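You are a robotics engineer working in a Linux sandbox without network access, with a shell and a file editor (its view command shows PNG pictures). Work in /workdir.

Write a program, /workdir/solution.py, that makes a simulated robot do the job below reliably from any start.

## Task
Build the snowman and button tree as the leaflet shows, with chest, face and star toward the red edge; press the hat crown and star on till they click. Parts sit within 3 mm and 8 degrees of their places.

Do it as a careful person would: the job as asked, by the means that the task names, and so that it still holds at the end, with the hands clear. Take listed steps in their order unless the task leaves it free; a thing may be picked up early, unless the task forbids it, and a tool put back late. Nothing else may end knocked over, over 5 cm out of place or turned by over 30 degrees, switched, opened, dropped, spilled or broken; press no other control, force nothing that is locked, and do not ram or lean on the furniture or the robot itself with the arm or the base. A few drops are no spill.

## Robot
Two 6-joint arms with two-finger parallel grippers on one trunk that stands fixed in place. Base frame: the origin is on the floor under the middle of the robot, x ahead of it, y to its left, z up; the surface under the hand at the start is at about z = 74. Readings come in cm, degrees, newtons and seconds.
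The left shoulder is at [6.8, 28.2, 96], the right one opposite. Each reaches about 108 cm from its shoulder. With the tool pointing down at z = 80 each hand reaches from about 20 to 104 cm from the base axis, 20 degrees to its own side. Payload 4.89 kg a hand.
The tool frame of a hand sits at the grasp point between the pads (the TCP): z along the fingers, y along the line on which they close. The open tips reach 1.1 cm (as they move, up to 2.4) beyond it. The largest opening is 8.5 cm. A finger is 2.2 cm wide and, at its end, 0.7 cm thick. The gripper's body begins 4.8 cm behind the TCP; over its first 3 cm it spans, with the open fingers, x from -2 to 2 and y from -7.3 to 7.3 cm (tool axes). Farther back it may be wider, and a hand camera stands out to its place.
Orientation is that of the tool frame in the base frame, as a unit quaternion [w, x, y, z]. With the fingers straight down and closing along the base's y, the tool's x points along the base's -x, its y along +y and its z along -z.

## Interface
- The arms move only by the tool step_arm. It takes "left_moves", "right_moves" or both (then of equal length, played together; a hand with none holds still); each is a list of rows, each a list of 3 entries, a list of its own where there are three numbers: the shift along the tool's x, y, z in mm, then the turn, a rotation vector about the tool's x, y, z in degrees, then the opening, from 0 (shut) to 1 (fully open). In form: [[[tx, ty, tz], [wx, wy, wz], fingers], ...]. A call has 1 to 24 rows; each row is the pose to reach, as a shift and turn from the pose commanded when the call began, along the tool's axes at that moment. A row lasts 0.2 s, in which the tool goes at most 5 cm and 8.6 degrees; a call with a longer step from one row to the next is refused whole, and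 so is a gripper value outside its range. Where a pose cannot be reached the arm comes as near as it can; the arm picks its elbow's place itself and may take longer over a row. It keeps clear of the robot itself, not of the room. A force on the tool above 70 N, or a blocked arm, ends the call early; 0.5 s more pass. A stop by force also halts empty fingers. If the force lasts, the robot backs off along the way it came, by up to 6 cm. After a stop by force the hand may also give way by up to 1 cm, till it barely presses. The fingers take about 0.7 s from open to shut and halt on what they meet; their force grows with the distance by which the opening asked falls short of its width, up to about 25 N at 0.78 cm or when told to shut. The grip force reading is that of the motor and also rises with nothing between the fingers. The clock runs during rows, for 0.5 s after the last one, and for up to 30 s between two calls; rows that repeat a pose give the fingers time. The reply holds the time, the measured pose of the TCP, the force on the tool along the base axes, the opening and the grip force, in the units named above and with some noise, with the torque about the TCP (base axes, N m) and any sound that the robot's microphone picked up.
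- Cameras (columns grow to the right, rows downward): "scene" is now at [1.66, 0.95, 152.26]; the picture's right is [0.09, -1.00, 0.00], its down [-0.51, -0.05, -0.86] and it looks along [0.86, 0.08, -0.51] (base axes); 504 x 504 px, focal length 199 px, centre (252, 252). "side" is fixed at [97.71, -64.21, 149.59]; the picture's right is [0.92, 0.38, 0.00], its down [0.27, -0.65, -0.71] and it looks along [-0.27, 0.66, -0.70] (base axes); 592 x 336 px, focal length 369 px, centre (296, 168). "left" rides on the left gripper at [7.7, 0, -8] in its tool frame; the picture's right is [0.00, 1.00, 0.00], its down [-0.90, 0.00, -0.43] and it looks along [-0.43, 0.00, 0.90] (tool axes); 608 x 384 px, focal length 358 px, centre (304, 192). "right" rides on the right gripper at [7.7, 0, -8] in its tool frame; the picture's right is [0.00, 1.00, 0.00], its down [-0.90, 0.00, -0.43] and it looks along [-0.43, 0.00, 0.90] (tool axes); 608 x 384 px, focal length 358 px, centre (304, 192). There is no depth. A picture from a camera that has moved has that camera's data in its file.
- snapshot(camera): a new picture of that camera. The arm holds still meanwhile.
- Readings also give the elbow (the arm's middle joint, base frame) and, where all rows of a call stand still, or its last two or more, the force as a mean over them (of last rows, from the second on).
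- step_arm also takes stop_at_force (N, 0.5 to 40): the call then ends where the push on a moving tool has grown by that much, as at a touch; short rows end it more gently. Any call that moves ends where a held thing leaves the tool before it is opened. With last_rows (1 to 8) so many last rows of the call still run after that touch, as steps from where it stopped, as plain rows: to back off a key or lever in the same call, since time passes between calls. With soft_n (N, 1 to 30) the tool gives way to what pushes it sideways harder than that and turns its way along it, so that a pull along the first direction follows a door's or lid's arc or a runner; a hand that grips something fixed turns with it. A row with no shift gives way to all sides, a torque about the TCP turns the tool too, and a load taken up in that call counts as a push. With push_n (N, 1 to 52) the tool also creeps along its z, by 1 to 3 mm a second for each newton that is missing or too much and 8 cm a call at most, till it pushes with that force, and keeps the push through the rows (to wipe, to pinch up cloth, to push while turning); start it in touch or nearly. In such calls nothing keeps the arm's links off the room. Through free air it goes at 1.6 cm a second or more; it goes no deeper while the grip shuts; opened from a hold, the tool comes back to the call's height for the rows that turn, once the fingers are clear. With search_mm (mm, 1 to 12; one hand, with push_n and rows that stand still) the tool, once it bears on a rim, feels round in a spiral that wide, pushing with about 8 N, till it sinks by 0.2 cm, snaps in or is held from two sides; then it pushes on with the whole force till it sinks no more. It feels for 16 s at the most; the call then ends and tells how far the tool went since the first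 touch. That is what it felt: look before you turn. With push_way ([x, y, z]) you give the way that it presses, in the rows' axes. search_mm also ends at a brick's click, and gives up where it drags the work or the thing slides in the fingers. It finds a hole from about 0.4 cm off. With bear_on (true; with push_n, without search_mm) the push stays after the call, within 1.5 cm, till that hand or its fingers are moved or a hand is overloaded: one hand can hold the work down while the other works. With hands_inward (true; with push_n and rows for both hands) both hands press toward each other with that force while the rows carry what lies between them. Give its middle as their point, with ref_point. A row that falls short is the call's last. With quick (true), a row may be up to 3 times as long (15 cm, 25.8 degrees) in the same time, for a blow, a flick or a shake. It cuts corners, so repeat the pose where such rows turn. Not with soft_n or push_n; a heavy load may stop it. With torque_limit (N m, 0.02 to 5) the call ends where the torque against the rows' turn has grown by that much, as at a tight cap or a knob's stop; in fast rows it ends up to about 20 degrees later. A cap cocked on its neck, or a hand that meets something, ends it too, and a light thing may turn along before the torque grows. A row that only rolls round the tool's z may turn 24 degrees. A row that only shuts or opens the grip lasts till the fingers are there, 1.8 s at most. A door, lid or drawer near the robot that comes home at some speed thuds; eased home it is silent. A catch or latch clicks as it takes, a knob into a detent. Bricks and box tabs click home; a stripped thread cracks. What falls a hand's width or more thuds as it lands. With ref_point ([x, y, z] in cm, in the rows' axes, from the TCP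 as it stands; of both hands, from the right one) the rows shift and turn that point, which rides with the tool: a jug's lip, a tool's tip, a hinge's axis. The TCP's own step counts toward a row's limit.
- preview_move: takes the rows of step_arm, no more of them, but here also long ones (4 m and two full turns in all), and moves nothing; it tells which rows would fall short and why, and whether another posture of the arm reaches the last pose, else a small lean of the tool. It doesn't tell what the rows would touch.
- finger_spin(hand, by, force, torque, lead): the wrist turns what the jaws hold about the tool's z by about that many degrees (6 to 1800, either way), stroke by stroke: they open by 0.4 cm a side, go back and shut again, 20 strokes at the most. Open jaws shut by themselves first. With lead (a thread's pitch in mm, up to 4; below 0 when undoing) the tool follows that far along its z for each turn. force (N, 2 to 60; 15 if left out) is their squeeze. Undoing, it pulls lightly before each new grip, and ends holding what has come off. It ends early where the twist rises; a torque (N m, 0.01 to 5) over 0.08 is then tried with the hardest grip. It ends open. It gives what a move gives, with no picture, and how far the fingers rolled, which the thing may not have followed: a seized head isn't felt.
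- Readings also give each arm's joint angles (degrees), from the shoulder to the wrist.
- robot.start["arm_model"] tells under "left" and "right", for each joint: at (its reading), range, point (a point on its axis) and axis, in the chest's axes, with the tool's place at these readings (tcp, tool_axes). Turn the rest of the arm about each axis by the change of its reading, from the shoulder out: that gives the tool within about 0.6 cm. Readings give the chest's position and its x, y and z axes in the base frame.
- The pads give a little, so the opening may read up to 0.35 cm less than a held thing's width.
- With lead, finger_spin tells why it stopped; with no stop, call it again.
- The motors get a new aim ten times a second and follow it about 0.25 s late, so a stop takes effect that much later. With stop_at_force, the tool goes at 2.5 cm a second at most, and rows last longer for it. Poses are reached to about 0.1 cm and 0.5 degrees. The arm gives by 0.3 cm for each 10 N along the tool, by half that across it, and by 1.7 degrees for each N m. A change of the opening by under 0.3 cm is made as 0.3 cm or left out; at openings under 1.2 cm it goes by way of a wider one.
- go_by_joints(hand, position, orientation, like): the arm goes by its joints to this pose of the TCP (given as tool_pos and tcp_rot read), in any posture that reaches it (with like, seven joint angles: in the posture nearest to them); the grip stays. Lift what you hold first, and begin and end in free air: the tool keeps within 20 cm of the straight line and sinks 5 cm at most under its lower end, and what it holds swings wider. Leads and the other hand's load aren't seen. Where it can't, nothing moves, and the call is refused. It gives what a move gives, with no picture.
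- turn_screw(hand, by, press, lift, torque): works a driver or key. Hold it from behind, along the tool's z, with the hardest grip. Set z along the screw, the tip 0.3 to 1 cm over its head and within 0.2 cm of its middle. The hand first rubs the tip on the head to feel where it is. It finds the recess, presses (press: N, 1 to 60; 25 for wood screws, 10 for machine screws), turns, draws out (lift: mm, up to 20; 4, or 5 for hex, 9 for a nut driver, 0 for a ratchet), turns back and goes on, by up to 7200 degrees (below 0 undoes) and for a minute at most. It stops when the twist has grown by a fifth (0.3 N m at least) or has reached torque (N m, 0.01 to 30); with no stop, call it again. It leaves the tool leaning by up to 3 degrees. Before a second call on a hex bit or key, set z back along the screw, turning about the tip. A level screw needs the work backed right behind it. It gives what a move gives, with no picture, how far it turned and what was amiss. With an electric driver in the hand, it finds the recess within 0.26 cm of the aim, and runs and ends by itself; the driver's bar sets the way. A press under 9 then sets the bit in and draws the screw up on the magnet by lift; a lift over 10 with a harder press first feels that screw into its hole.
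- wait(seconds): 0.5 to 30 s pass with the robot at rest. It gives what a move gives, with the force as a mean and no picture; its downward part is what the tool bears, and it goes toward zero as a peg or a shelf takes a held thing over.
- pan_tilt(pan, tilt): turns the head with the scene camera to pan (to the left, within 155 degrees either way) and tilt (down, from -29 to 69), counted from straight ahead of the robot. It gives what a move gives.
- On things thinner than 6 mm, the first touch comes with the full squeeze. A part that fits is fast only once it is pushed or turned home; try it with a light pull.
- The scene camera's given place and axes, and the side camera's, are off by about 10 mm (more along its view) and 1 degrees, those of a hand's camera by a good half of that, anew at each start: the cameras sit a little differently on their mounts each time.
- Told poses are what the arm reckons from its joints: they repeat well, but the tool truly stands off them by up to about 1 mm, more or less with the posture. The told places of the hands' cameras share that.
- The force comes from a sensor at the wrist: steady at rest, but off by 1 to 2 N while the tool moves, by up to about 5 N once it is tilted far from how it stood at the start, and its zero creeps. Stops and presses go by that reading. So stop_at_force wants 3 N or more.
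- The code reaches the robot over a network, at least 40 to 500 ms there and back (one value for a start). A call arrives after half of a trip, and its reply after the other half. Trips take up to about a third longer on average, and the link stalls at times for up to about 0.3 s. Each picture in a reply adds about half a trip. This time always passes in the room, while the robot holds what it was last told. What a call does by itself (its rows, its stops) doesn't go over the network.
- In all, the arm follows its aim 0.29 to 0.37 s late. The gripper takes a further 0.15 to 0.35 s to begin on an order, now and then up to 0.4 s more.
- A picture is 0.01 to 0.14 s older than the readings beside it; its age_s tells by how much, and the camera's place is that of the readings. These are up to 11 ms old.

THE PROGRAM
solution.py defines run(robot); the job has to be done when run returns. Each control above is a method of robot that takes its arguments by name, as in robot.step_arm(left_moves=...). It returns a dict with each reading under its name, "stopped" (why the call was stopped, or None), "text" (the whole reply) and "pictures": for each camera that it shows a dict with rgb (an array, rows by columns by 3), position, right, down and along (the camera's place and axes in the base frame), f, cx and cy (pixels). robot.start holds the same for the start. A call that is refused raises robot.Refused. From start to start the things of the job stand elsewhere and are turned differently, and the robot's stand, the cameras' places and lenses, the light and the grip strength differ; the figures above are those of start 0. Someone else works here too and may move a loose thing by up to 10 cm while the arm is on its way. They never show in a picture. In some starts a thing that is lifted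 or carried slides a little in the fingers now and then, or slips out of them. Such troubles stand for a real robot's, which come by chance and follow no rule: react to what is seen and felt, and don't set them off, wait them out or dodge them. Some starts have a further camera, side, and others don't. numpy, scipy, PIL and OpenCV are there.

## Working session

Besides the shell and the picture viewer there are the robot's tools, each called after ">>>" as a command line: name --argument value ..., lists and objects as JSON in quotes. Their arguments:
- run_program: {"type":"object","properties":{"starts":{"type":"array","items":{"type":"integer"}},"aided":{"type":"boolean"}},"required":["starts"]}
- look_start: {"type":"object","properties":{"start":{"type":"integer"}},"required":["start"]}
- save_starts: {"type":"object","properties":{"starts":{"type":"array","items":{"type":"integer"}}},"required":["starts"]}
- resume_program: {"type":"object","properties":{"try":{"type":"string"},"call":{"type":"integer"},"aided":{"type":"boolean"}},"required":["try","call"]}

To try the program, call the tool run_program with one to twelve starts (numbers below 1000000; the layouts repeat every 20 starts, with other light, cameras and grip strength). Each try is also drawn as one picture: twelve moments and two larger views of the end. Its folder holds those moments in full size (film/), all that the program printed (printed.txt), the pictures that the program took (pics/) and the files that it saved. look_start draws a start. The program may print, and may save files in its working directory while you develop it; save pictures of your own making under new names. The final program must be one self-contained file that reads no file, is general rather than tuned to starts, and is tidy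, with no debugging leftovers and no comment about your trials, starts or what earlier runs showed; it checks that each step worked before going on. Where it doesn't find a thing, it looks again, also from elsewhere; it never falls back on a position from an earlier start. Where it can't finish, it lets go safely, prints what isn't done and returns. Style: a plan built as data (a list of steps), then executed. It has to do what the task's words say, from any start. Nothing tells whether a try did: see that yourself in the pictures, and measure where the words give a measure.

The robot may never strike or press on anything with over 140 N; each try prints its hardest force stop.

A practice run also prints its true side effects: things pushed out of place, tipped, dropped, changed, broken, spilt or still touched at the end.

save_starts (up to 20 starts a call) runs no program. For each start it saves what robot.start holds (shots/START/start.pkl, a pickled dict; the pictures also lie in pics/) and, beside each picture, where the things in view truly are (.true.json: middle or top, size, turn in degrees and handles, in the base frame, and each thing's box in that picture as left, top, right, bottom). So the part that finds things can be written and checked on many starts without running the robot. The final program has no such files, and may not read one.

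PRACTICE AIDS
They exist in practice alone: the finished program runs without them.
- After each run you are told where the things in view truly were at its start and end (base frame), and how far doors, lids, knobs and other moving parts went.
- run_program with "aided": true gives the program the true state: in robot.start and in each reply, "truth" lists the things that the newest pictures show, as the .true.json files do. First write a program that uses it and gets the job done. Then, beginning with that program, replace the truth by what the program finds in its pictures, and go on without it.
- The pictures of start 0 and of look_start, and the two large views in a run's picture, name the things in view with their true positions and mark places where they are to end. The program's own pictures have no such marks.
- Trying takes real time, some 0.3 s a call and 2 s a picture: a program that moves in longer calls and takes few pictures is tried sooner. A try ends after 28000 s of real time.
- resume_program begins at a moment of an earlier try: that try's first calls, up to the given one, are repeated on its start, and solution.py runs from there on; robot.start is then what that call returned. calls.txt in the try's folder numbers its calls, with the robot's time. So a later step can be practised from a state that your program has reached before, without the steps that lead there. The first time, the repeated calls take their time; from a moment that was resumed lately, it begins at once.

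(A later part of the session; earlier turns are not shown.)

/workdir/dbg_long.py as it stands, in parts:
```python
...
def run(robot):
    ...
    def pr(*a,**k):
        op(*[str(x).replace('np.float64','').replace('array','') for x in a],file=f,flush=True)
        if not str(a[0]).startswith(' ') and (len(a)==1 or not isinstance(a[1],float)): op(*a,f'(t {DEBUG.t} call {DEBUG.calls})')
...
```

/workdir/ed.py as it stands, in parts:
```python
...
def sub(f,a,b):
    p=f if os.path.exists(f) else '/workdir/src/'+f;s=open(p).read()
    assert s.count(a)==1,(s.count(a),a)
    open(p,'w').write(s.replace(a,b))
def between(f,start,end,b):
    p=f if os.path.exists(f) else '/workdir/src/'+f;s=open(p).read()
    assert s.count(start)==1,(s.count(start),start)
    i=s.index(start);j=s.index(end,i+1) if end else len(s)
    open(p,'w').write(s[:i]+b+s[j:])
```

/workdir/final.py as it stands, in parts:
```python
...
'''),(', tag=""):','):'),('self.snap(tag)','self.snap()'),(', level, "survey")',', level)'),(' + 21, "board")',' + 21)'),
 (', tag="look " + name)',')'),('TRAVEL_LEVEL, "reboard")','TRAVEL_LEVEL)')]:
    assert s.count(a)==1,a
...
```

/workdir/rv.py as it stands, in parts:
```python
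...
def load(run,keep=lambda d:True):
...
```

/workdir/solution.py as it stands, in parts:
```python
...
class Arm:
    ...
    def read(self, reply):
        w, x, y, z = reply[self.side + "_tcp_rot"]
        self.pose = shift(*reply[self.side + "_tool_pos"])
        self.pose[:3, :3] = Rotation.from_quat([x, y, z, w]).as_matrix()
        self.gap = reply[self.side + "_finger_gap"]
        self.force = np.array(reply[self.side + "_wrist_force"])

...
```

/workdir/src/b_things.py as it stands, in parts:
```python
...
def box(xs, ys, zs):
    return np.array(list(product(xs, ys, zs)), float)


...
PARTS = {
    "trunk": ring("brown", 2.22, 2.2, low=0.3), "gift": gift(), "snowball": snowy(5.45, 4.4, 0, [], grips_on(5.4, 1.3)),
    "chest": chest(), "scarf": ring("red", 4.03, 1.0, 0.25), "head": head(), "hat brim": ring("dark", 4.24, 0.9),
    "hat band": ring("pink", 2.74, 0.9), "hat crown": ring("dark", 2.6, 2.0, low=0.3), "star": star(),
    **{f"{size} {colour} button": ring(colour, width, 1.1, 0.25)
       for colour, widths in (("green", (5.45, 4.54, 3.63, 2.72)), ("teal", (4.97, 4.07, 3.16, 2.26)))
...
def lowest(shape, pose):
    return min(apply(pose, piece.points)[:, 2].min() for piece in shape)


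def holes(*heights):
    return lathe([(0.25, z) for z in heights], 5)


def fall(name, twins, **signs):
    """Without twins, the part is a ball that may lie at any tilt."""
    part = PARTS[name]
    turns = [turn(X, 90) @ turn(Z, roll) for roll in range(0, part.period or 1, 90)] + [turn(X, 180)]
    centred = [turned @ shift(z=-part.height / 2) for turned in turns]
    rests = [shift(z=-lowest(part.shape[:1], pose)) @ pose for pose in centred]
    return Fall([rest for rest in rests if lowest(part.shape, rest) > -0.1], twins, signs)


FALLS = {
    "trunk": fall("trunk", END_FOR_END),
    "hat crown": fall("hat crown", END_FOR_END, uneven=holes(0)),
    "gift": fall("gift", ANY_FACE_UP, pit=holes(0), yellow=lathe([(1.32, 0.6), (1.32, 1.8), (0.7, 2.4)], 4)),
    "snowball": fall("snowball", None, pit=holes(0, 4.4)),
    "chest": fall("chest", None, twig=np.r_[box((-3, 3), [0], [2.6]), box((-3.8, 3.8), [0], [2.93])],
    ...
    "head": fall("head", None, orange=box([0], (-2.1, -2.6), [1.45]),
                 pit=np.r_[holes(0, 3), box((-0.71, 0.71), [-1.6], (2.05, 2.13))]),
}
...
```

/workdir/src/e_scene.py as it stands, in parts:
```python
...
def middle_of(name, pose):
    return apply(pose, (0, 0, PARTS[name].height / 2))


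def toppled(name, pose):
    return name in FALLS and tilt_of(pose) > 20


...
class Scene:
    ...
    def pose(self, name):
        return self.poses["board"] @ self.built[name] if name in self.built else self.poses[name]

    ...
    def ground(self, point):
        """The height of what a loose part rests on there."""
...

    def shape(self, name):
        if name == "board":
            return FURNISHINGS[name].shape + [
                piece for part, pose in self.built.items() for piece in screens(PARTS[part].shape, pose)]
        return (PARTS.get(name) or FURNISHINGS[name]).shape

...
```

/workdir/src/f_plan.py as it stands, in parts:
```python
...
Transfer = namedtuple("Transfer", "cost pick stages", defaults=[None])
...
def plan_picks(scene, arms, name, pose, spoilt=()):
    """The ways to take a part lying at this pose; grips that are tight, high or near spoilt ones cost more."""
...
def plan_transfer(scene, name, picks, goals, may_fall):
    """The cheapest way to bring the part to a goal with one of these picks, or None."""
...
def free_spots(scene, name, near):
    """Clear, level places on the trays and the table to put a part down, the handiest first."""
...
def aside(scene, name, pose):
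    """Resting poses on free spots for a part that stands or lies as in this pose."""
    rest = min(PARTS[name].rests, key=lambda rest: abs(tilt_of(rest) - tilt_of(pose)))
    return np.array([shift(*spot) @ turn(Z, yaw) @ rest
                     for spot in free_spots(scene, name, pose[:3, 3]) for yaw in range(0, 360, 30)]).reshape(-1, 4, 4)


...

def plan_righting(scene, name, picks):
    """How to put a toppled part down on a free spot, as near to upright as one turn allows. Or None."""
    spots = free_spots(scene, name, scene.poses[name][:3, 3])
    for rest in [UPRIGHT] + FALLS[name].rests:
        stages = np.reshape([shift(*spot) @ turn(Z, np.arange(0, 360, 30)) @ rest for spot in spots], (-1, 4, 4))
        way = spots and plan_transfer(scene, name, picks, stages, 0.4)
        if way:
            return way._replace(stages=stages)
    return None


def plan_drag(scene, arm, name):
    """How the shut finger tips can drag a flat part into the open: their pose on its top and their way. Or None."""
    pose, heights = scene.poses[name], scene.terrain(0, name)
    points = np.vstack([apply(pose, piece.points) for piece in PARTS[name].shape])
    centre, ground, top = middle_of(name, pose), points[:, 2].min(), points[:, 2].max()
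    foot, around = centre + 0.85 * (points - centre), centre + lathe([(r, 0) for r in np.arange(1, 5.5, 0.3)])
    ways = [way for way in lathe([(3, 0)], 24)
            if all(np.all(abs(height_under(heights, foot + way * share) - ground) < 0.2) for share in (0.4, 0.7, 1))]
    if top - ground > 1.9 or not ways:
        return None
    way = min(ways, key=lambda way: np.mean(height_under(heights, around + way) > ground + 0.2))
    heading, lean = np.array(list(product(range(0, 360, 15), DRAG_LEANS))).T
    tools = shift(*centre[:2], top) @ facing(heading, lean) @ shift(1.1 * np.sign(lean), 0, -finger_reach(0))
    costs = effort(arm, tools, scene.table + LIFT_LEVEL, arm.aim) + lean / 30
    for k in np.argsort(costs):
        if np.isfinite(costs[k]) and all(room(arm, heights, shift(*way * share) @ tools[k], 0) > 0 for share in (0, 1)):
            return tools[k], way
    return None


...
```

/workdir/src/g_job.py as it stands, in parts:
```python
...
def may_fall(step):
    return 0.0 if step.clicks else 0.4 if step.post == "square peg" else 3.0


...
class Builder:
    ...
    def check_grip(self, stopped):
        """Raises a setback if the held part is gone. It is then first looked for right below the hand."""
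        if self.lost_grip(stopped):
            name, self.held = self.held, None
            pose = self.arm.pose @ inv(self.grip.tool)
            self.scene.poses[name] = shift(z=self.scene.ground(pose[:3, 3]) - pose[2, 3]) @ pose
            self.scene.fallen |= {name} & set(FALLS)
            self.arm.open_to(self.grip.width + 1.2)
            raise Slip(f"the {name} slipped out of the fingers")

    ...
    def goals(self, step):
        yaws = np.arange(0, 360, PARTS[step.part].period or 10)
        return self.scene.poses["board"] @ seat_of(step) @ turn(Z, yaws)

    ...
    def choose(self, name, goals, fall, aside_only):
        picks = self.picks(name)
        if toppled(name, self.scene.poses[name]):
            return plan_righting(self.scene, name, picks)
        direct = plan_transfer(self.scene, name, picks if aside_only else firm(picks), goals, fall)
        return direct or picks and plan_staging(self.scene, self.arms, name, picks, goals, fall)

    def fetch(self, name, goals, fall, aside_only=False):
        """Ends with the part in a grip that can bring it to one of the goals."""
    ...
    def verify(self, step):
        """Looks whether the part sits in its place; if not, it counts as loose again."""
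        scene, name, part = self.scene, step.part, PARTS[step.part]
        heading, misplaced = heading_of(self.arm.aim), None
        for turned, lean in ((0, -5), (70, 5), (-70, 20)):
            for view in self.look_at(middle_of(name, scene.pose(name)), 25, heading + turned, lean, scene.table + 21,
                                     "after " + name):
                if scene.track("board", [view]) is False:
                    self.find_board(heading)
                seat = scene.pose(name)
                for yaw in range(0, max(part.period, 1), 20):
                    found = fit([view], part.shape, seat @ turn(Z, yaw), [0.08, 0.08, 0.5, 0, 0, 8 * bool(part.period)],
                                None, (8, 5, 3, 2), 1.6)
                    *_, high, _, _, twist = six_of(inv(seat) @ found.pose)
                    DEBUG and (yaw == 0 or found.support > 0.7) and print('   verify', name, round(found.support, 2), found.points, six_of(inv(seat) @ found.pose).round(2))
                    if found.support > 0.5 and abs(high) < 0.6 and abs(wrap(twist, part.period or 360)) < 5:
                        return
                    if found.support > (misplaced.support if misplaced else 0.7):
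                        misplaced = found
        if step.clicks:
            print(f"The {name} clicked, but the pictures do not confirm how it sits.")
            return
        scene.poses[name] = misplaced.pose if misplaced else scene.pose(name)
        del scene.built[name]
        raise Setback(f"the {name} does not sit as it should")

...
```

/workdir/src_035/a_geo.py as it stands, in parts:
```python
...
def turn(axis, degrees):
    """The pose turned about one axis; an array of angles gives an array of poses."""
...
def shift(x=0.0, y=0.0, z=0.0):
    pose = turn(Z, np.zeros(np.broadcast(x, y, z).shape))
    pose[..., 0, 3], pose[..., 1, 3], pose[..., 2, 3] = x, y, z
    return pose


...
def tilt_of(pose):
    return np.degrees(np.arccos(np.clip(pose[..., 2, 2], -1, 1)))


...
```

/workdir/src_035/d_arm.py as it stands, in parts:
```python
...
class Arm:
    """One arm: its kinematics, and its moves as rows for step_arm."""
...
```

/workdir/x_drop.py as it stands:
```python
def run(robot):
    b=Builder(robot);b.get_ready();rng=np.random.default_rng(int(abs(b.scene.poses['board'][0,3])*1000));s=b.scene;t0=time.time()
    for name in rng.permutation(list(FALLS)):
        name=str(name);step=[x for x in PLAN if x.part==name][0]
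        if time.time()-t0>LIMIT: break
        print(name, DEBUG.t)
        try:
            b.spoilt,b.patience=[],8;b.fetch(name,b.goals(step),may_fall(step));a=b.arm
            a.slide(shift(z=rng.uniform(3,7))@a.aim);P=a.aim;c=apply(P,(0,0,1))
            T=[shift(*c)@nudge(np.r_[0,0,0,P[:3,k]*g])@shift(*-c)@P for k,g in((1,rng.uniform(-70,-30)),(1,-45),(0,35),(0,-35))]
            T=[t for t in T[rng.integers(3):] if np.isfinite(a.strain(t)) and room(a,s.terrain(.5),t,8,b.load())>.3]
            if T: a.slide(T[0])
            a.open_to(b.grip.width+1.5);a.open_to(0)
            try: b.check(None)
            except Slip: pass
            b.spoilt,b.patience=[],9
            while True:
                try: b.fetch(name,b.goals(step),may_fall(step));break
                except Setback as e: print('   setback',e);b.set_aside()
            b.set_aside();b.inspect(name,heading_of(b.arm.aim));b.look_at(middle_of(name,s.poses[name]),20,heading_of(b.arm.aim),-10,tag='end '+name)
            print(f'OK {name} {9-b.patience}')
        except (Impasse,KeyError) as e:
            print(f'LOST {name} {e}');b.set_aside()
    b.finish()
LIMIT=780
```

```bash
cd /workdir && cat > e9.py <<'E'
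from ed import *
sub('src/b_things.py','''                 pit=np.r_[holes(0, 3), box((-0.71, 0.71), [-1.6], (2.05, 2.13))]),''',
'''                 pit=np.r_[holes(0, 3), box((-0.71, 0.71), [-1.6], (2, 2.1)), box((-0.48, 0, 0.48), [-1.58], [0.65])]),''')
sub('src/b_things.py','''    turns = [turn(X, 90) @ turn(Z, roll) for roll in range(0, part.period or 1, 90)] + [turn(X, 180)]
''','''    turns = [turn(X, 90) @ turn(Z, roll) for roll in range(0, part.period or 1, 90)] + [turn(X, 180)]
''')
between('src/f_plan.py','def plan_righting','def plan_drag','''def plan_righting(scene, arms, name, picks):
    """How to put a toppled part down on a free spot: upright, or else so that it takes one turn more. Or None."""
    yaws = turn(Z, np.arange(0, 360, 30))
    places = np.reshape([shift(*spot) @ yaws for spot in free_spots(scene, name, scene.poses[name][:3, 3])], (-1, 4, 4))
    way = len(places) and plan_transfer(scene, name, picks, places, 0.4)
    if way:
        return way._replace(stages=places)
    rolls = turn(Z, np.arange(0, 360, 90 if PARTS[name].period < 360 else 360))
    ways = []
    for place, rest, roll in product(places, FALLS[name].rests, rolls):
        stages = np.array([place @ rest @ roll])
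        first = plan_transfer(scene, name, picks, stages, 0.4)
        if first:
            second = plan_transfer(scene, name, plan_picks(scene, arms, name, stages[0]), places, 0.4)
            ways.append(Transfer(first.cost + (second.cost if second else tilt_of(rest) / 5), first.pick, stages))
        if any(way.cost < 6 for way in ways):
            break
    return min(ways, key=lambda way: way.cost, default=None)


''')
sub('src/g_job.py','plan_righting(self.scene, name, picks)','plan_righting(self.scene, self.arms, name, picks)')
E
python e9.py;  python q13.py | grep "head\|chest"; cat q11.py
```

```text
1300 83 head          0 [0. 0. 1.] 19.4/14.3               
1300 96 chest         0 [0. 0. 1.] 17.6/16.1               
1301 26 head         90 [-0.3 -1.   0. ] 8.8/8.6           
1301 32 head          0 [0. 0. 1.] 20.2/13.8               
1301 91 chest         0 [0. 0. 1.] 16.4/15.7               
1302 101 head          0 [0. 0. 1.] 19.1/13.1               
1303 23 head          0 [0. 0. 1.] 19.2/13.1               
1304 26 chest        36 [ 0.3 -0.5  0.8] 11.8/10.4         
1304 32 chest         0 [0. 0. 1.] 18.7/16.0               
1305 39 chest         0 [0. 0. 1.] 17.6/14.9               
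1305 71 head        180 [ 0. -0. -1.] 19.3/14.9            
1305 77 head        180 [ 0. -0. -1.] 16.7/15.6            
1305 84 head         90 [ 0. -1.  0.] 22.6/12.1            
1305 90 head          0 [0. 0. 1.] 19.6/14.2               
1306 24 chest         0 [0. 0. 1.] 17.7/15.6               
1306 34 head          0 [0. 0. 1.] 18.6/13.1               
1307 54 head          0 [0. 0. 1.] 19.7/13.8               
from rv import *
L=load('035_start1200',lambda d:d['tag']=='look trunk');d=L[0];s=d['scene'];arms=[Arm(fr,'right'),Arm(fr,'left')]
for name in FALLS:
    h=PARTS[name].height;c=middle_of(name,s.poses[name]);P0=s.poses[name]
    for tilt,roll in ((90,0),(180,0))+(((45,0),(135,40),(90,40),(50,90)) if FALLS[name].twins is None else ()):
        p=shift(*c)@turn(Z,25)@turn(X,tilt)@turn(Z,roll)@shift(z=-h/2);p=shift(z=74.5-lowest(PARTS[name].shape,p))@p;s.poses[name]=p;t=time.time()
        pk=plan_picks(s,arms,name,p);w=plan_righting(s,name,pk)
        print(name,tilt,roll,len(turning_grips(name,p)),len(pk),w and (round(w.cost,1),tilt_of(w.stages[0]).round()),round(time.time()-t,1))
    s.poses[name]=P0
```

```bash
cd /workdir && cat > q11.py <<'E'
from rv import *
L=load(sys.argv[1],lambda d:d['tag']=='look trunk');d=L[0];s=d['scene'];arms=[Arm(fr,'right'),Arm(fr,'left')]
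for name in FALLS:
    h=PARTS[name].height;c=middle_of(name,s.poses[name]);P0=s.poses[name]
    for tilt,roll in ((90,0),(180,0))+(((45,0),(135,40),(90,40)) if FALLS[name].twins is None else ()):
        if tilt==180 and name in('trunk','snowball'): continue
        p=shift(*c)@turn(Z,25)@turn(X,tilt)@turn(Z,roll)@shift(z=-h/2);p=shift(z=74.5-lowest(PARTS[name].shape,p))@p;s.poses[name]=p;out=[]
        for k in range(5):
            t=time.time();pk=plan_picks(s,arms,name,s.poses[name]);w=plan_righting(s,arms,name,pk)
            out.append(w and (len(pk),round(w.cost,1),int(tilt_of(w.stages[0]).round()),round(time.time()-t,1)))
            if not w or tilt_of(w.stages[0])<5: break
            s.poses[name]=w.stages[0]
        print(name,tilt,roll,out,flush=True)
    s.poses[name]=P0
E
(timeout 500 python q11.py 036_start1305 > v/o1.txt &  timeout 500 python q11.py 035_start1200 > v/o2.txt; wait); cat v/o1.txt v/o2.txt | sed 's/np.float64//g'
```

```text
trunk 90 0 [(14, (0.9), 0, 0.4)]
hat crown 90 0 [(10, (2.2), 0, 0.3)]
hat crown 180 0 [(98, (4.5), 90, 1.0), (20, (0.7), 0, 0.2)]
gift 90 0 [(2, (2.7), 90, 0.3), (4, (2.3), 0, 0.2)]
gift 180 0 [(2, (36.3), 180, 27.7), (2, (36.3), 180, 30.1), (2, (36.3), 180, 29.5), (2, (36.3), 180, 23.5), (2, (36.3), 180, 28.6)]
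snowball 90 0 [(59, (0.6), 0, 0.9)]
snowball 45 0 [(98, (0.4), 0, 0.8)]
snowball 135 40 [(98, (1.5), 90, 1.3), (59, (0.7), 0, 0.6)]
snowball 90 40 [(59, (0.6), 0, 0.5)]
chest 90 0 [(9, (18.9), 90, 11.8), (8, (18.9), 90, 12.6), (8, (18.9), 90, 12.3), (8, (18.9), 90, 10.3), (8, (18.9), 90, 9.3)]
chest 180 0 [(49, (20.4), 90, 27.8), (12, (18.9), 90, 12.2), (12, (18.9), 90, 15.1), (12, (18.9), 90, 13.2), (12, (18.9), 90, 17.2)]
chest 45 0 [(39, (4.6), 0, 3.0)]
chest 135 40 [(47, (19.2), 90, 24.2), (28, (18.8), 90, 10.3), (28, (18.8), 90, 12.1), (28, (18.8), 90, 10.3), (28, (18.8), 90, 10.9)]
chest 90 40 [(19, (1.3), 0, 0.4)]
head 90 0 [None]
head 180 0 [(114, (36.1), 180, 20.7), (114, (36.1), 180, 20.5), (114, (36.1), 180, 21.4), (114, (36.1), 180, 25.1), (114, (36.1), 180, 21.5)]
head 45 0 [(167, (0.4), 0, 0.7)]
trunk 90 0 [(21, (0.7), 0, 0.4)]
hat crown 90 0 [(12, (2.1), 0, 0.3)]
hat crown 180 0 [(111, (3.9), 90, 16.5), (8, (0.7), 0, 0.2)]
gift 90 0 [(2, (1.0), 90, 0.3), (23, (0.6), 0, 0.2)]
gift 180 0 [(2, (36.4), 180, 27.9), (46, (1.7), 90, 0.6), (23, (0.6), 0, 0.2)]
snowball 90 0 [(60, (1.0), 0, 0.6)]
snowball 45 0 [(112, (0.5), 0, 0.6)]
snowball 135 40 [(112, (1.5), 90, 1.0), (67, (0.7), 0, 0.5)]
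snowball 90 40 [(60, (1.0), 0, 0.8)]
chest 90 0 [(10, (18.9), 90, 13.2), (10, (18.9), 90, 13.1), (10, (18.9), 90, 8.5), (10, (18.9), 90, 8.9), (10, (18.9), 90, 11.5)]
chest 180 0 [(51, (19.0), 90, 28.2), (10, (18.9), 90, 10.8), (10, (18.9), 90, 11.5), (10, (18.9), 90, 10.7), (10, (18.9), 90, 11.9)]
chest 45 0 [(44, (19.5), 90, 10.0), (42, (18.9), 90, 18.6), (42, (18.9), 90, 17.9), (42, (18.9), 90, 17.3), (42, (18.9), 90, 18.0)]
chest 135 40 [(52, (19.1), 90, 23.7), (46, (18.9), 90, 14.5), (46, (18.9), 90, 15.3), (46, (18.9), 90, 14.5), (46, (18.9), 90, 13.5)]
chest 90 40 [(22, (2.2), 0, 0.4)]
head 90 0 [(133, (0.6), 0, 0.6)]
head 180 0 [(149, (5.6), 90, 12.1), (150, (0.6), 0, 0.4)]
head 45 0 [(211, (0.4), 0, 0.6)]
head 135 40 [(207, (19.0), 90, 45.5), (62, (18.7), 90, 26.5), (62, (18.7), 90, 22.4), (62, (18.7), 90, 23.9), (62, (18.7), 90, 22.3)]
head 90 40 [(133, (0.6), 0, 0.5)]
```

```bash
cd /workdir && cat > e9.py <<'E'
from ed import *
sub('src/f_plan.py','''    rest = min(PARTS[name].rests, key=lambda rest: abs(tilt_of(rest) - tilt_of(pose)))
''','''    rest = min(PARTS[name].rests, key=lambda rest: abs(tilt_of(rest) - tilt_of(pose)))
    if toppled(name, pose):
        rest = shift(*-middle_of(name, pose)[:2], -lowest(PARTS[name].shape, pose)) @ pose
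''')
sub('src/e_scene.py','''    def shape(self, name):
''','''    def drop(self, name, pose):
        """Notes that a part is loose near this pose, and may have toppled."""
        self.poses[name] = pose
        if name in FALLS:
            self.fallen.add(name)

    def shape(self, name):
''')
sub('src/g_job.py','''            self.scene.poses[name] = shift(z=self.scene.ground(pose[:3, 3]) - pose[2, 3]) @ pose
            self.scene.fallen |= {name} & set(FALLS)
''','''            self.scene.drop(name, shift(z=self.scene.ground(pose[:3, 3]) - pose[2, 3]) @ pose)
''')
sub('src/g_job.py','''        scene.poses[name] = misplaced.pose if misplaced else scene.pose(name)
''','''        scene.drop(name, misplaced.pose if misplaced else scene.pose(name))
''')
sub('final.py',''' (', tag="look " + name)',')'),''',''' (', tag="look " + name)',')'),(', tag="round " + name)',')'),''')
sub('x_drop.py','rng.permutation(list(FALLS))',"list(rng.permutation(['gift','hat crown']))+list(rng.permutation(['head','chest','trunk']))")
sub('x_drop.py','LIMIT=780','LIMIT=600')
sub('x_drop.py',"b.spoilt,b.patience=[],8;b.fetch(name,b.goals(step),may_fall(step));a=b.arm",
"""b.spoilt,b.patience=[],8
            try: b.fetch(name,b.goals(step),may_fall(step))
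            except Setback: b.fetch(name,b.goals(step),may_fall(step))
            a=b.arm""")
E
python e9.py; python final.py v/final_try.py; cat src/*.py x_drop.py dbg.py > solution.py; python -c "import ast;ast.parse(open('solution.py').read())"
```

```text
1809 lines; []
```

>>> run_program --starts '[1310,1311,1312,1313,1314,1315]'

```text
start 1310: the program ran to its end; ended at 740 s after 275 calls; force stops 0; side effects: none; picture: runs/037_start1310/film.png
truly, at the start (base frame, cm): snow board middle [78.7, 2.2, 82.6], turned 0.0 degrees; large snowball middle [72.6, 31.0, 76.7], turned -98.0 degrees; snowman chest middle [84.1, 31.2, 76.3], turned -141.0 degrees; scarf ring middle [64.8, 40.7, 75.0], turned -98.0 degrees; snowman head middle [61.6, 24.0, 76.0], turned -98.0 degrees; hat brim middle [71.4, 22.6, 74.9], turned -98.0 degrees; hat band middle [83.6, 39.1, 74.9], turned -83.0 degrees; tree trunk middle [71.4, -14.1, 75.6], turned -78.0 degrees; widest green tree button middle [73.2, -22.4, 75.0], turned -78.0 degrees; widest teal tree button middle [62.4, -16.0, 75.0], turned -78.0 degrees; large green tree button middle [83.4, -18.4, 75.0], turned 16.0 degrees; large teal tree button middle [66.0, -32.6, 75.0], turned -78.0 degrees; medium green tree button middle [83.5, -26.4, 75.0], turned -85.0 degrees; medium teal tree button middle [74.9, -30.7, 75.0], turned -78.0 degrees; small green tree button middle [64.2, -24.3, 75.0], turned -78.0 degrees; small teal tree button middle [83.8, 19.1, 75.0], turned -98.0 degrees
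truly, at the end (base frame, cm): snow board middle [78.7, 2.2, 82.6], turned 0.0 degrees; large snowball middle [72.6, 31.0, 76.7], turned -99.0 degrees; snowman chest middle [78.6, 24.1, 76.3], turned -151.0 degrees; scarf ring middle [64.7, 40.7, 75.0], turned -98.0 degrees; snowman head middle [63.3, 26.5, 76.0], turned -30.0 degrees; hat brim middle [71.4, 22.6, 74.9], turned -98.0 degrees; hat band middle [83.6, 39.1, 74.9], turned -83.0 degrees; tree trunk middle [71.4, -14.1, 75.6], turned -78.0 degrees; widest green tree button middle [73.2, -22.4, 75.0], turned -78.0 degrees; widest teal tree button middle [62.4, -16.0, 75.0], turned -78.0 degrees; large green tree button middle [83.4, -18.4, 75.0], turned 16.0 degrees; large teal tree button middle [66.0, -32.6, 75.0], turned -78.0 degrees; medium green tree button middle [83.5, -26.4, 75.0], turned -85.0 degrees; medium teal tree button middle [74.9, -30.7, 75.0], turned -78.0 degrees; small green tree button middle [64.2, -24.3, 75.0], turned -78.0 degrees; small teal tree button middle [83.8, 19.1, 75.0], turned -98.0 degrees
OK gift 2 (t 254.3 call 95)
OK hat crown 4 (t 475.1 call 178)
OK head 3 (t 656.8 call 241)
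OK chest 1 (t 734.7 call 274)

start 1311: the program ran to its end; ended at 901 s after 322 calls; force stops 0; side effects: none; picture: runs/037_start1311/film.png
truly, at the start (base frame, cm): snow board middle [72.9, 3.9, 82.6], turned -161.0 degrees; large snowball middle [69.2, 30.1, 76.7], turned -87.0 degrees; snowman chest middle [79.8, 30.5, 76.3], turned -87.0 degrees; scarf ring middle [59.6, 38.1, 75.0], turned -87.0 degrees; snowman head middle [59.9, 21.1, 76.0], turned -87.0 degrees; hat brim middle [69.7, 21.7, 74.9], turned -87.0 degrees; hat band middle [77.9, 39.1, 74.9], turned -87.0 degrees; tree trunk middle [69.5, -15.7, 75.6], turned -90.0 degrees; widest green tree button middle [69.5, -24.2, 75.0], turned -90.0 degrees; widest teal tree button middle [60.3, -15.7, 75.0], turned -90.0 degrees; large green tree button middle [92.5, -15.0, 74.5], turned 82.0 degrees; large teal tree button middle [60.3, -32.7, 75.0], turned -90.0 degrees; medium green tree button middle [81.0, -14.0, 75.0], turned 126.0 degrees; medium teal tree button middle [69.5, -32.7, 75.0], turned -90.0 degrees; small green tree button middle [60.3, -24.2, 75.0], turned -90.0 degrees; small teal tree button middle [80.1, 20.1, 75.0], turned 147.0 degrees
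truly, at the end (base frame, cm): snow board middle [72.9, 3.9, 82.6], turned -161.0 degrees; large snowball middle [69.2, 30.1, 76.7], turned -87.0 degrees; snowman chest middle [78.4, 26.7, 76.3], turned 6.0 degrees; scarf ring middle [59.6, 38.1, 75.0], turned -87.0 degrees; snowman head middle [61.8, 22.9, 76.0], turned -180.0 degrees; hat brim middle [71.1, 21.6, 74.9], turned -88.0 degrees; hat band middle [77.9, 39.1, 74.9], turned -87.0 degrees; tree trunk middle [69.5, -15.7, 75.6], turned -90.0 degrees; widest green tree button middle [69.5, -24.2, 75.0], turned -90.0 degrees; widest teal tree button middle [60.3, -15.7, 75.0], turned -90.0 degrees; large green tree button middle [92.5, -15.0, 74.5], turned 82.0 degrees; large teal tree button middle [60.3, -32.7, 75.0], turned -90.0 degrees; medium green tree button middle [81.0, -14.0, 75.0], turned 126.0 degrees; medium teal tree button middle [69.5, -32.7, 75.0], turned -90.0 degrees; small green tree button middle [60.3, -24.2, 75.0], turned -90.0 degrees; small teal tree button middle [80.6, 20.0, 75.0], turned 149.0 degrees
OK gift 3 (t 286.7 call 113)
OK hat crown 3 (t 436.2 call 175)
OK chest 2 (t 572.6 call 218)
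OK head 5 (t 896.6 call 321)

start 1312: the program ran to its end; ended at 733 s after 289 calls; force stops 0; side effects: none; picture: runs/037_start1312/film.png
truly, at the start (base frame, cm): snow board middle [56.4, -2.2, 82.6], turned 5.0 degrees; large snowball middle [53.7, 24.7, 76.7], turned -93.0 degrees; snowman chest middle [62.9, 24.3, 76.3], turned -93.0 degrees; scarf ring middle [44.9, 33.6, 75.0], turned -93.0 degrees; snowman head middle [43.5, 16.6, 76.0], turned -93.0 degrees; hat brim middle [53.4, 16.2, 74.9], turned -93.0 degrees; hat band middle [63.3, 32.8, 74.9], turned -93.0 degrees; tree trunk middle [53.8, -19.9, 75.6], turned -99.0 degrees; widest green tree button middle [52.5, -28.3, 75.0], turned -99.0 degrees; widest teal tree button middle [44.7, -18.5, 75.0], turned -99.0 degrees; large green tree button middle [73.4, -14.6, 74.5], turned -135.0 degrees; large teal tree button middle [42.0, -35.3, 75.0], turned -99.0 degrees; medium green tree button middle [72.9, -24.6, 74.5], turned -171.0 degrees; medium teal tree button middle [51.1, -36.7, 75.0], turned -99.0 degrees; small green tree button middle [43.4, -26.9, 75.0], turned -99.0 degrees; small teal tree button middle [64.9, 12.6, 75.0], turned -120.0 degrees
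truly, at the end (base frame, cm): snow board middle [56.4, -2.2, 82.6], turned 5.0 degrees; large snowball middle [53.7, 24.7, 76.7], turned -93.0 degrees; snowman chest middle [61.4, 18.2, 76.3], turned 0.0 degrees; scarf ring middle [45.0, 33.7, 75.0], turned -92.0 degrees; snowman head middle [45.3, 18.8, 76.0], turned 150.0 degrees; hat brim middle [53.4, 16.2, 74.9], turned -92.0 degrees; hat band middle [63.3, 32.8, 74.9], turned -93.0 degrees; tree trunk middle [59.9, -31.4, 75.6], turned 104.0 degrees; widest green tree button middle [52.5, -28.3, 75.0], turned -99.0 degrees; widest teal tree button middle [44.7, -18.5, 75.0], turned -99.0 degrees; large green tree button middle [73.4, -14.6, 74.5], turned -135.0 degrees; large teal tree button middle [42.0, -35.3, 75.0], turned -99.0 degrees; medium green tree button middle [72.9, -24.6, 74.5], turned -171.0 degrees; medium teal tree button middle [51.1, -36.7, 75.0], turned -99.0 degrees; small green tree button middle [43.4, -26.9, 75.0], turned -99.0 degrees; small teal tree button middle [64.9, 12.6, 75.0], turned -120.0 degrees
OK gift 3 (t 277.7 call 106)
OK hat crown 2 (t 393.7 call 149)
OK trunk 3 (t 523.6 call 207)
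OK head 2 (t 606.4 call 244)
OK chest 2 (t 726.0 call 287)

start 1313: the program ran to its end; ended at 875 s after 298 calls; force stops 0; side effects: none; picture: runs/037_start1313/film.png
truly, at the start (base frame, cm): snow board middle [68.4, 7.0, 82.6], turned 25.0 degrees; large snowball middle [69.5, 34.8, 76.7], turned -90.0 degrees; snowman chest middle [78.7, 34.7, 76.3], turned -90.0 degrees; scarf ring middle [60.4, 43.3, 75.0], turned -90.0 degrees; snowman head middle [59.6, 26.3, 76.0], turned -90.0 degrees; hat brim middle [69.5, 26.3, 74.9], turned -90.0 degrees; hat band middle [78.8, 43.2, 74.9], turned -90.0 degrees; tree trunk middle [67.7, -13.8, 75.6], turned -91.0 degrees; widest green tree button middle [67.5, -22.3, 75.0], turned -91.0 degrees; widest teal tree button middle [58.5, -13.6, 75.0], turned -91.0 degrees; large green tree button middle [86.3, -16.1, 74.5], turned -8.0 degrees; large teal tree button middle [58.2, -30.6, 75.0], turned -91.0 degrees; medium green tree button middle [86.2, -8.4, 74.5], turned -122.0 degrees; medium teal tree button middle [67.4, -30.8, 75.0], turned -91.0 degrees; small green tree button middle [58.3, -22.1, 75.0], turned -91.0 degrees; small teal tree button middle [78.0, 27.6, 75.0], turned -148.0 degrees
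truly, at the end (base frame, cm): snow board middle [76.7, 9.4, 82.6], turned 29.0 degrees; large snowball middle [69.5, 34.8, 76.7], turned -90.0 degrees; snowman chest middle [78.7, 34.7, 76.3], turned -90.0 degrees; scarf ring middle [61.5, 33.0, 75.0], turned -89.0 degrees; snowman head middle [58.9, 15.6, 75.5], turned 150.0 degrees; hat brim middle [69.5, 26.7, 74.9], turned -92.0 degrees; hat band middle [78.8, 43.2, 74.9], turned -90.0 degrees; tree trunk middle [67.7, -13.8, 75.6], turned -91.0 degrees; widest green tree button middle [67.5, -22.3, 75.0], turned -91.0 degrees; widest teal tree button middle [58.5, -13.6, 75.0], turned -91.0 degrees; large green tree button middle [86.3, -16.1, 74.5], turned -8.0 degrees; large teal tree button middle [58.2, -30.6, 75.0], turned -91.0 degrees; medium green tree button middle [86.2, -8.4, 74.5], turned -122.0 degrees; medium teal tree button middle [67.4, -30.8, 75.0], turned -91.0 degrees; small green tree button middle [58.3, -22.1, 75.0], turned -91.0 degrees; small teal tree button middle [78.0, 27.6, 75.0], turned -148.0 degrees
OK hat crown 5 (t 430.4 call 149)
OK gift 1 (t 544.4 call 193)
OK head 5 (t 870.0 call 297)

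start 1314: the program ran to its end; ended at 501 s after 182 calls; force stops 0; side effects: none; picture: runs/037_start1314/film.png
truly, at the start (base frame, cm): snow board middle [55.7, -1.2, 82.6], turned 25.0 degrees; large snowball middle [55.5, 23.9, 76.7], turned -91.0 degrees; snowman chest middle [64.7, 23.8, 76.3], turned -91.0 degrees; scarf ring middle [46.4, 32.5, 75.0], turned -91.0 degrees; snowman head middle [45.6, 15.5, 76.0], turned -91.0 degrees; hat brim middle [55.4, 15.4, 74.9], turned -91.0 degrees; hat band middle [64.8, 32.3, 74.9], turned -91.0 degrees; tree trunk middle [53.2, -19.9, 75.6], turned -94.0 degrees; widest green tree button middle [52.6, -28.4, 75.0], turned -94.0 degrees; widest teal tree button middle [44.0, -19.3, 75.0], turned -94.0 degrees; large green tree button middle [76.9, -14.3, 74.5], turned 7.0 degrees; large teal tree button middle [42.9, -36.3, 75.0], turned -94.0 degrees; medium green tree button middle [64.1, -39.4, 75.0], turned -5.0 degrees; medium teal tree button middle [52.1, -36.9, 75.0], turned -94.0 degrees; small green tree button middle [43.5, -27.8, 75.0], turned -94.0 degrees; small teal tree button middle [67.9, 12.5, 75.0], turned -62.0 degrees
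truly, at the end (base frame, cm): snow board middle [55.7, -1.2, 82.6], turned 25.0 degrees; large snowball middle [55.5, 23.9, 76.7], turned -91.0 degrees; snowman chest middle [63.0, 18.2, 76.3], turned -90.0 degrees; scarf ring middle [46.4, 32.5, 75.0], turned -91.0 degrees; snowman head middle [48.7, 18.5, 76.0], turned -55.0 degrees; hat brim middle [55.4, 15.4, 74.9], turned -91.0 degrees; hat band middle [64.8, 32.3, 74.9], turned -91.0 degrees; tree trunk middle [53.2, -19.9, 75.6], turned -94.0 degrees; widest green tree button middle [52.6, -28.4, 75.0], turned -94.0 degrees; widest teal tree button middle [44.0, -19.3, 75.0], turned -94.0 degrees; large green tree button middle [76.9, -14.3, 74.5], turned 7.0 degrees; large teal tree button middle [42.9, -36.3, 75.0], turned -94.0 degrees; medium green tree button middle [64.1, -39.4, 75.0], turned -5.0 degrees; medium teal tree button middle [52.1, -36.9, 75.0], turned -94.0 degrees; small green tree button middle [43.5, -27.8, 75.0], turned -94.0 degrees; small teal tree button middle [67.9, 12.5, 75.0], turned -62.0 degrees
LOST gift the left arm has no free way (t 147.8 call 60)
OK hat crown 2 (t 255.3 call 96)
OK chest 2 (t 359.9 call 138)
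OK head 2 (t 498.2 call 181)

start 1315: the program ran to its end; ended at 926 s after 336 calls; force stops 0; side effects: none; picture: runs/037_start1315/film.png
truly, at the start (base frame, cm): snow board middle [76.9, -1.5, 82.6], turned -74.0 degrees; large snowball middle [74.5, 26.4, 76.7], turned -93.0 degrees; snowman chest middle [83.7, 25.9, 76.3], turned -93.0 degrees; scarf ring middle [65.8, 35.4, 75.0], turned -93.0 degrees; snowman head middle [64.2, 18.5, 76.0], turned -93.0 degrees; hat brim middle [74.1, 17.9, 74.9], turned -93.0 degrees; hat band middle [84.2, 34.4, 74.9], turned -93.0 degrees; tree trunk middle [74.5, -20.7, 75.6], turned -90.0 degrees; widest green tree button middle [74.5, -29.2, 75.0], turned -90.0 degrees; widest teal tree button middle [65.3, -20.7, 75.0], turned -90.0 degrees; large green tree button middle [91.6, -32.8, 74.5], turned 169.0 degrees; large teal tree button middle [65.3, -37.7, 75.0], turned -90.0 degrees; medium green tree button middle [93.7, -15.4, 74.5], turned -81.0 degrees; medium teal tree button middle [74.5, -37.7, 75.0], turned -90.0 degrees; small green tree button middle [65.3, -29.2, 75.0], turned -90.0 degrees; small teal tree button middle [86.5, 17.4, 75.0], turned 105.0 degrees
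truly, at the end (base frame, cm): snow board middle [76.9, -1.5, 82.6], turned -74.0 degrees; large snowball middle [74.6, 26.4, 76.7], turned -93.0 degrees; snowman chest middle [83.7, 25.9, 76.3], turned -93.0 degrees; scarf ring middle [65.8, 35.4, 75.0], turned -93.0 degrees; snowman head middle [65.5, 19.6, 76.0], turned 179.0 degrees; hat brim middle [74.2, 18.0, 74.9], turned -92.0 degrees; hat band middle [84.2, 34.4, 74.9], turned -93.0 degrees; tree trunk middle [77.6, -21.6, 75.6], turned 149.0 degrees; widest green tree button middle [74.5, -29.2, 75.0], turned -90.0 degrees; widest teal tree button middle [65.3, -20.7, 75.0], turned -90.0 degrees; large green tree button middle [91.6, -32.8, 74.5], turned 169.0 degrees; large teal tree button middle [65.3, -37.7, 75.0], turned -90.0 degrees; medium green tree button middle [93.7, -15.4, 74.5], turned -81.0 degrees; medium teal tree button middle [74.5, -37.7, 75.0], turned -90.0 degrees; small green tree button middle [65.3, -29.2, 75.0], turned -90.0 degrees; small teal tree button middle [86.5, 17.4, 75.0], turned 105.0 degrees
OK gift 4 (t 345.2 call 129)
OK hat crown 4 (t 551.3 call 207)
OK trunk 2 (t 666.4 call 250)
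OK head 5 (t 921.5 call 335)
```

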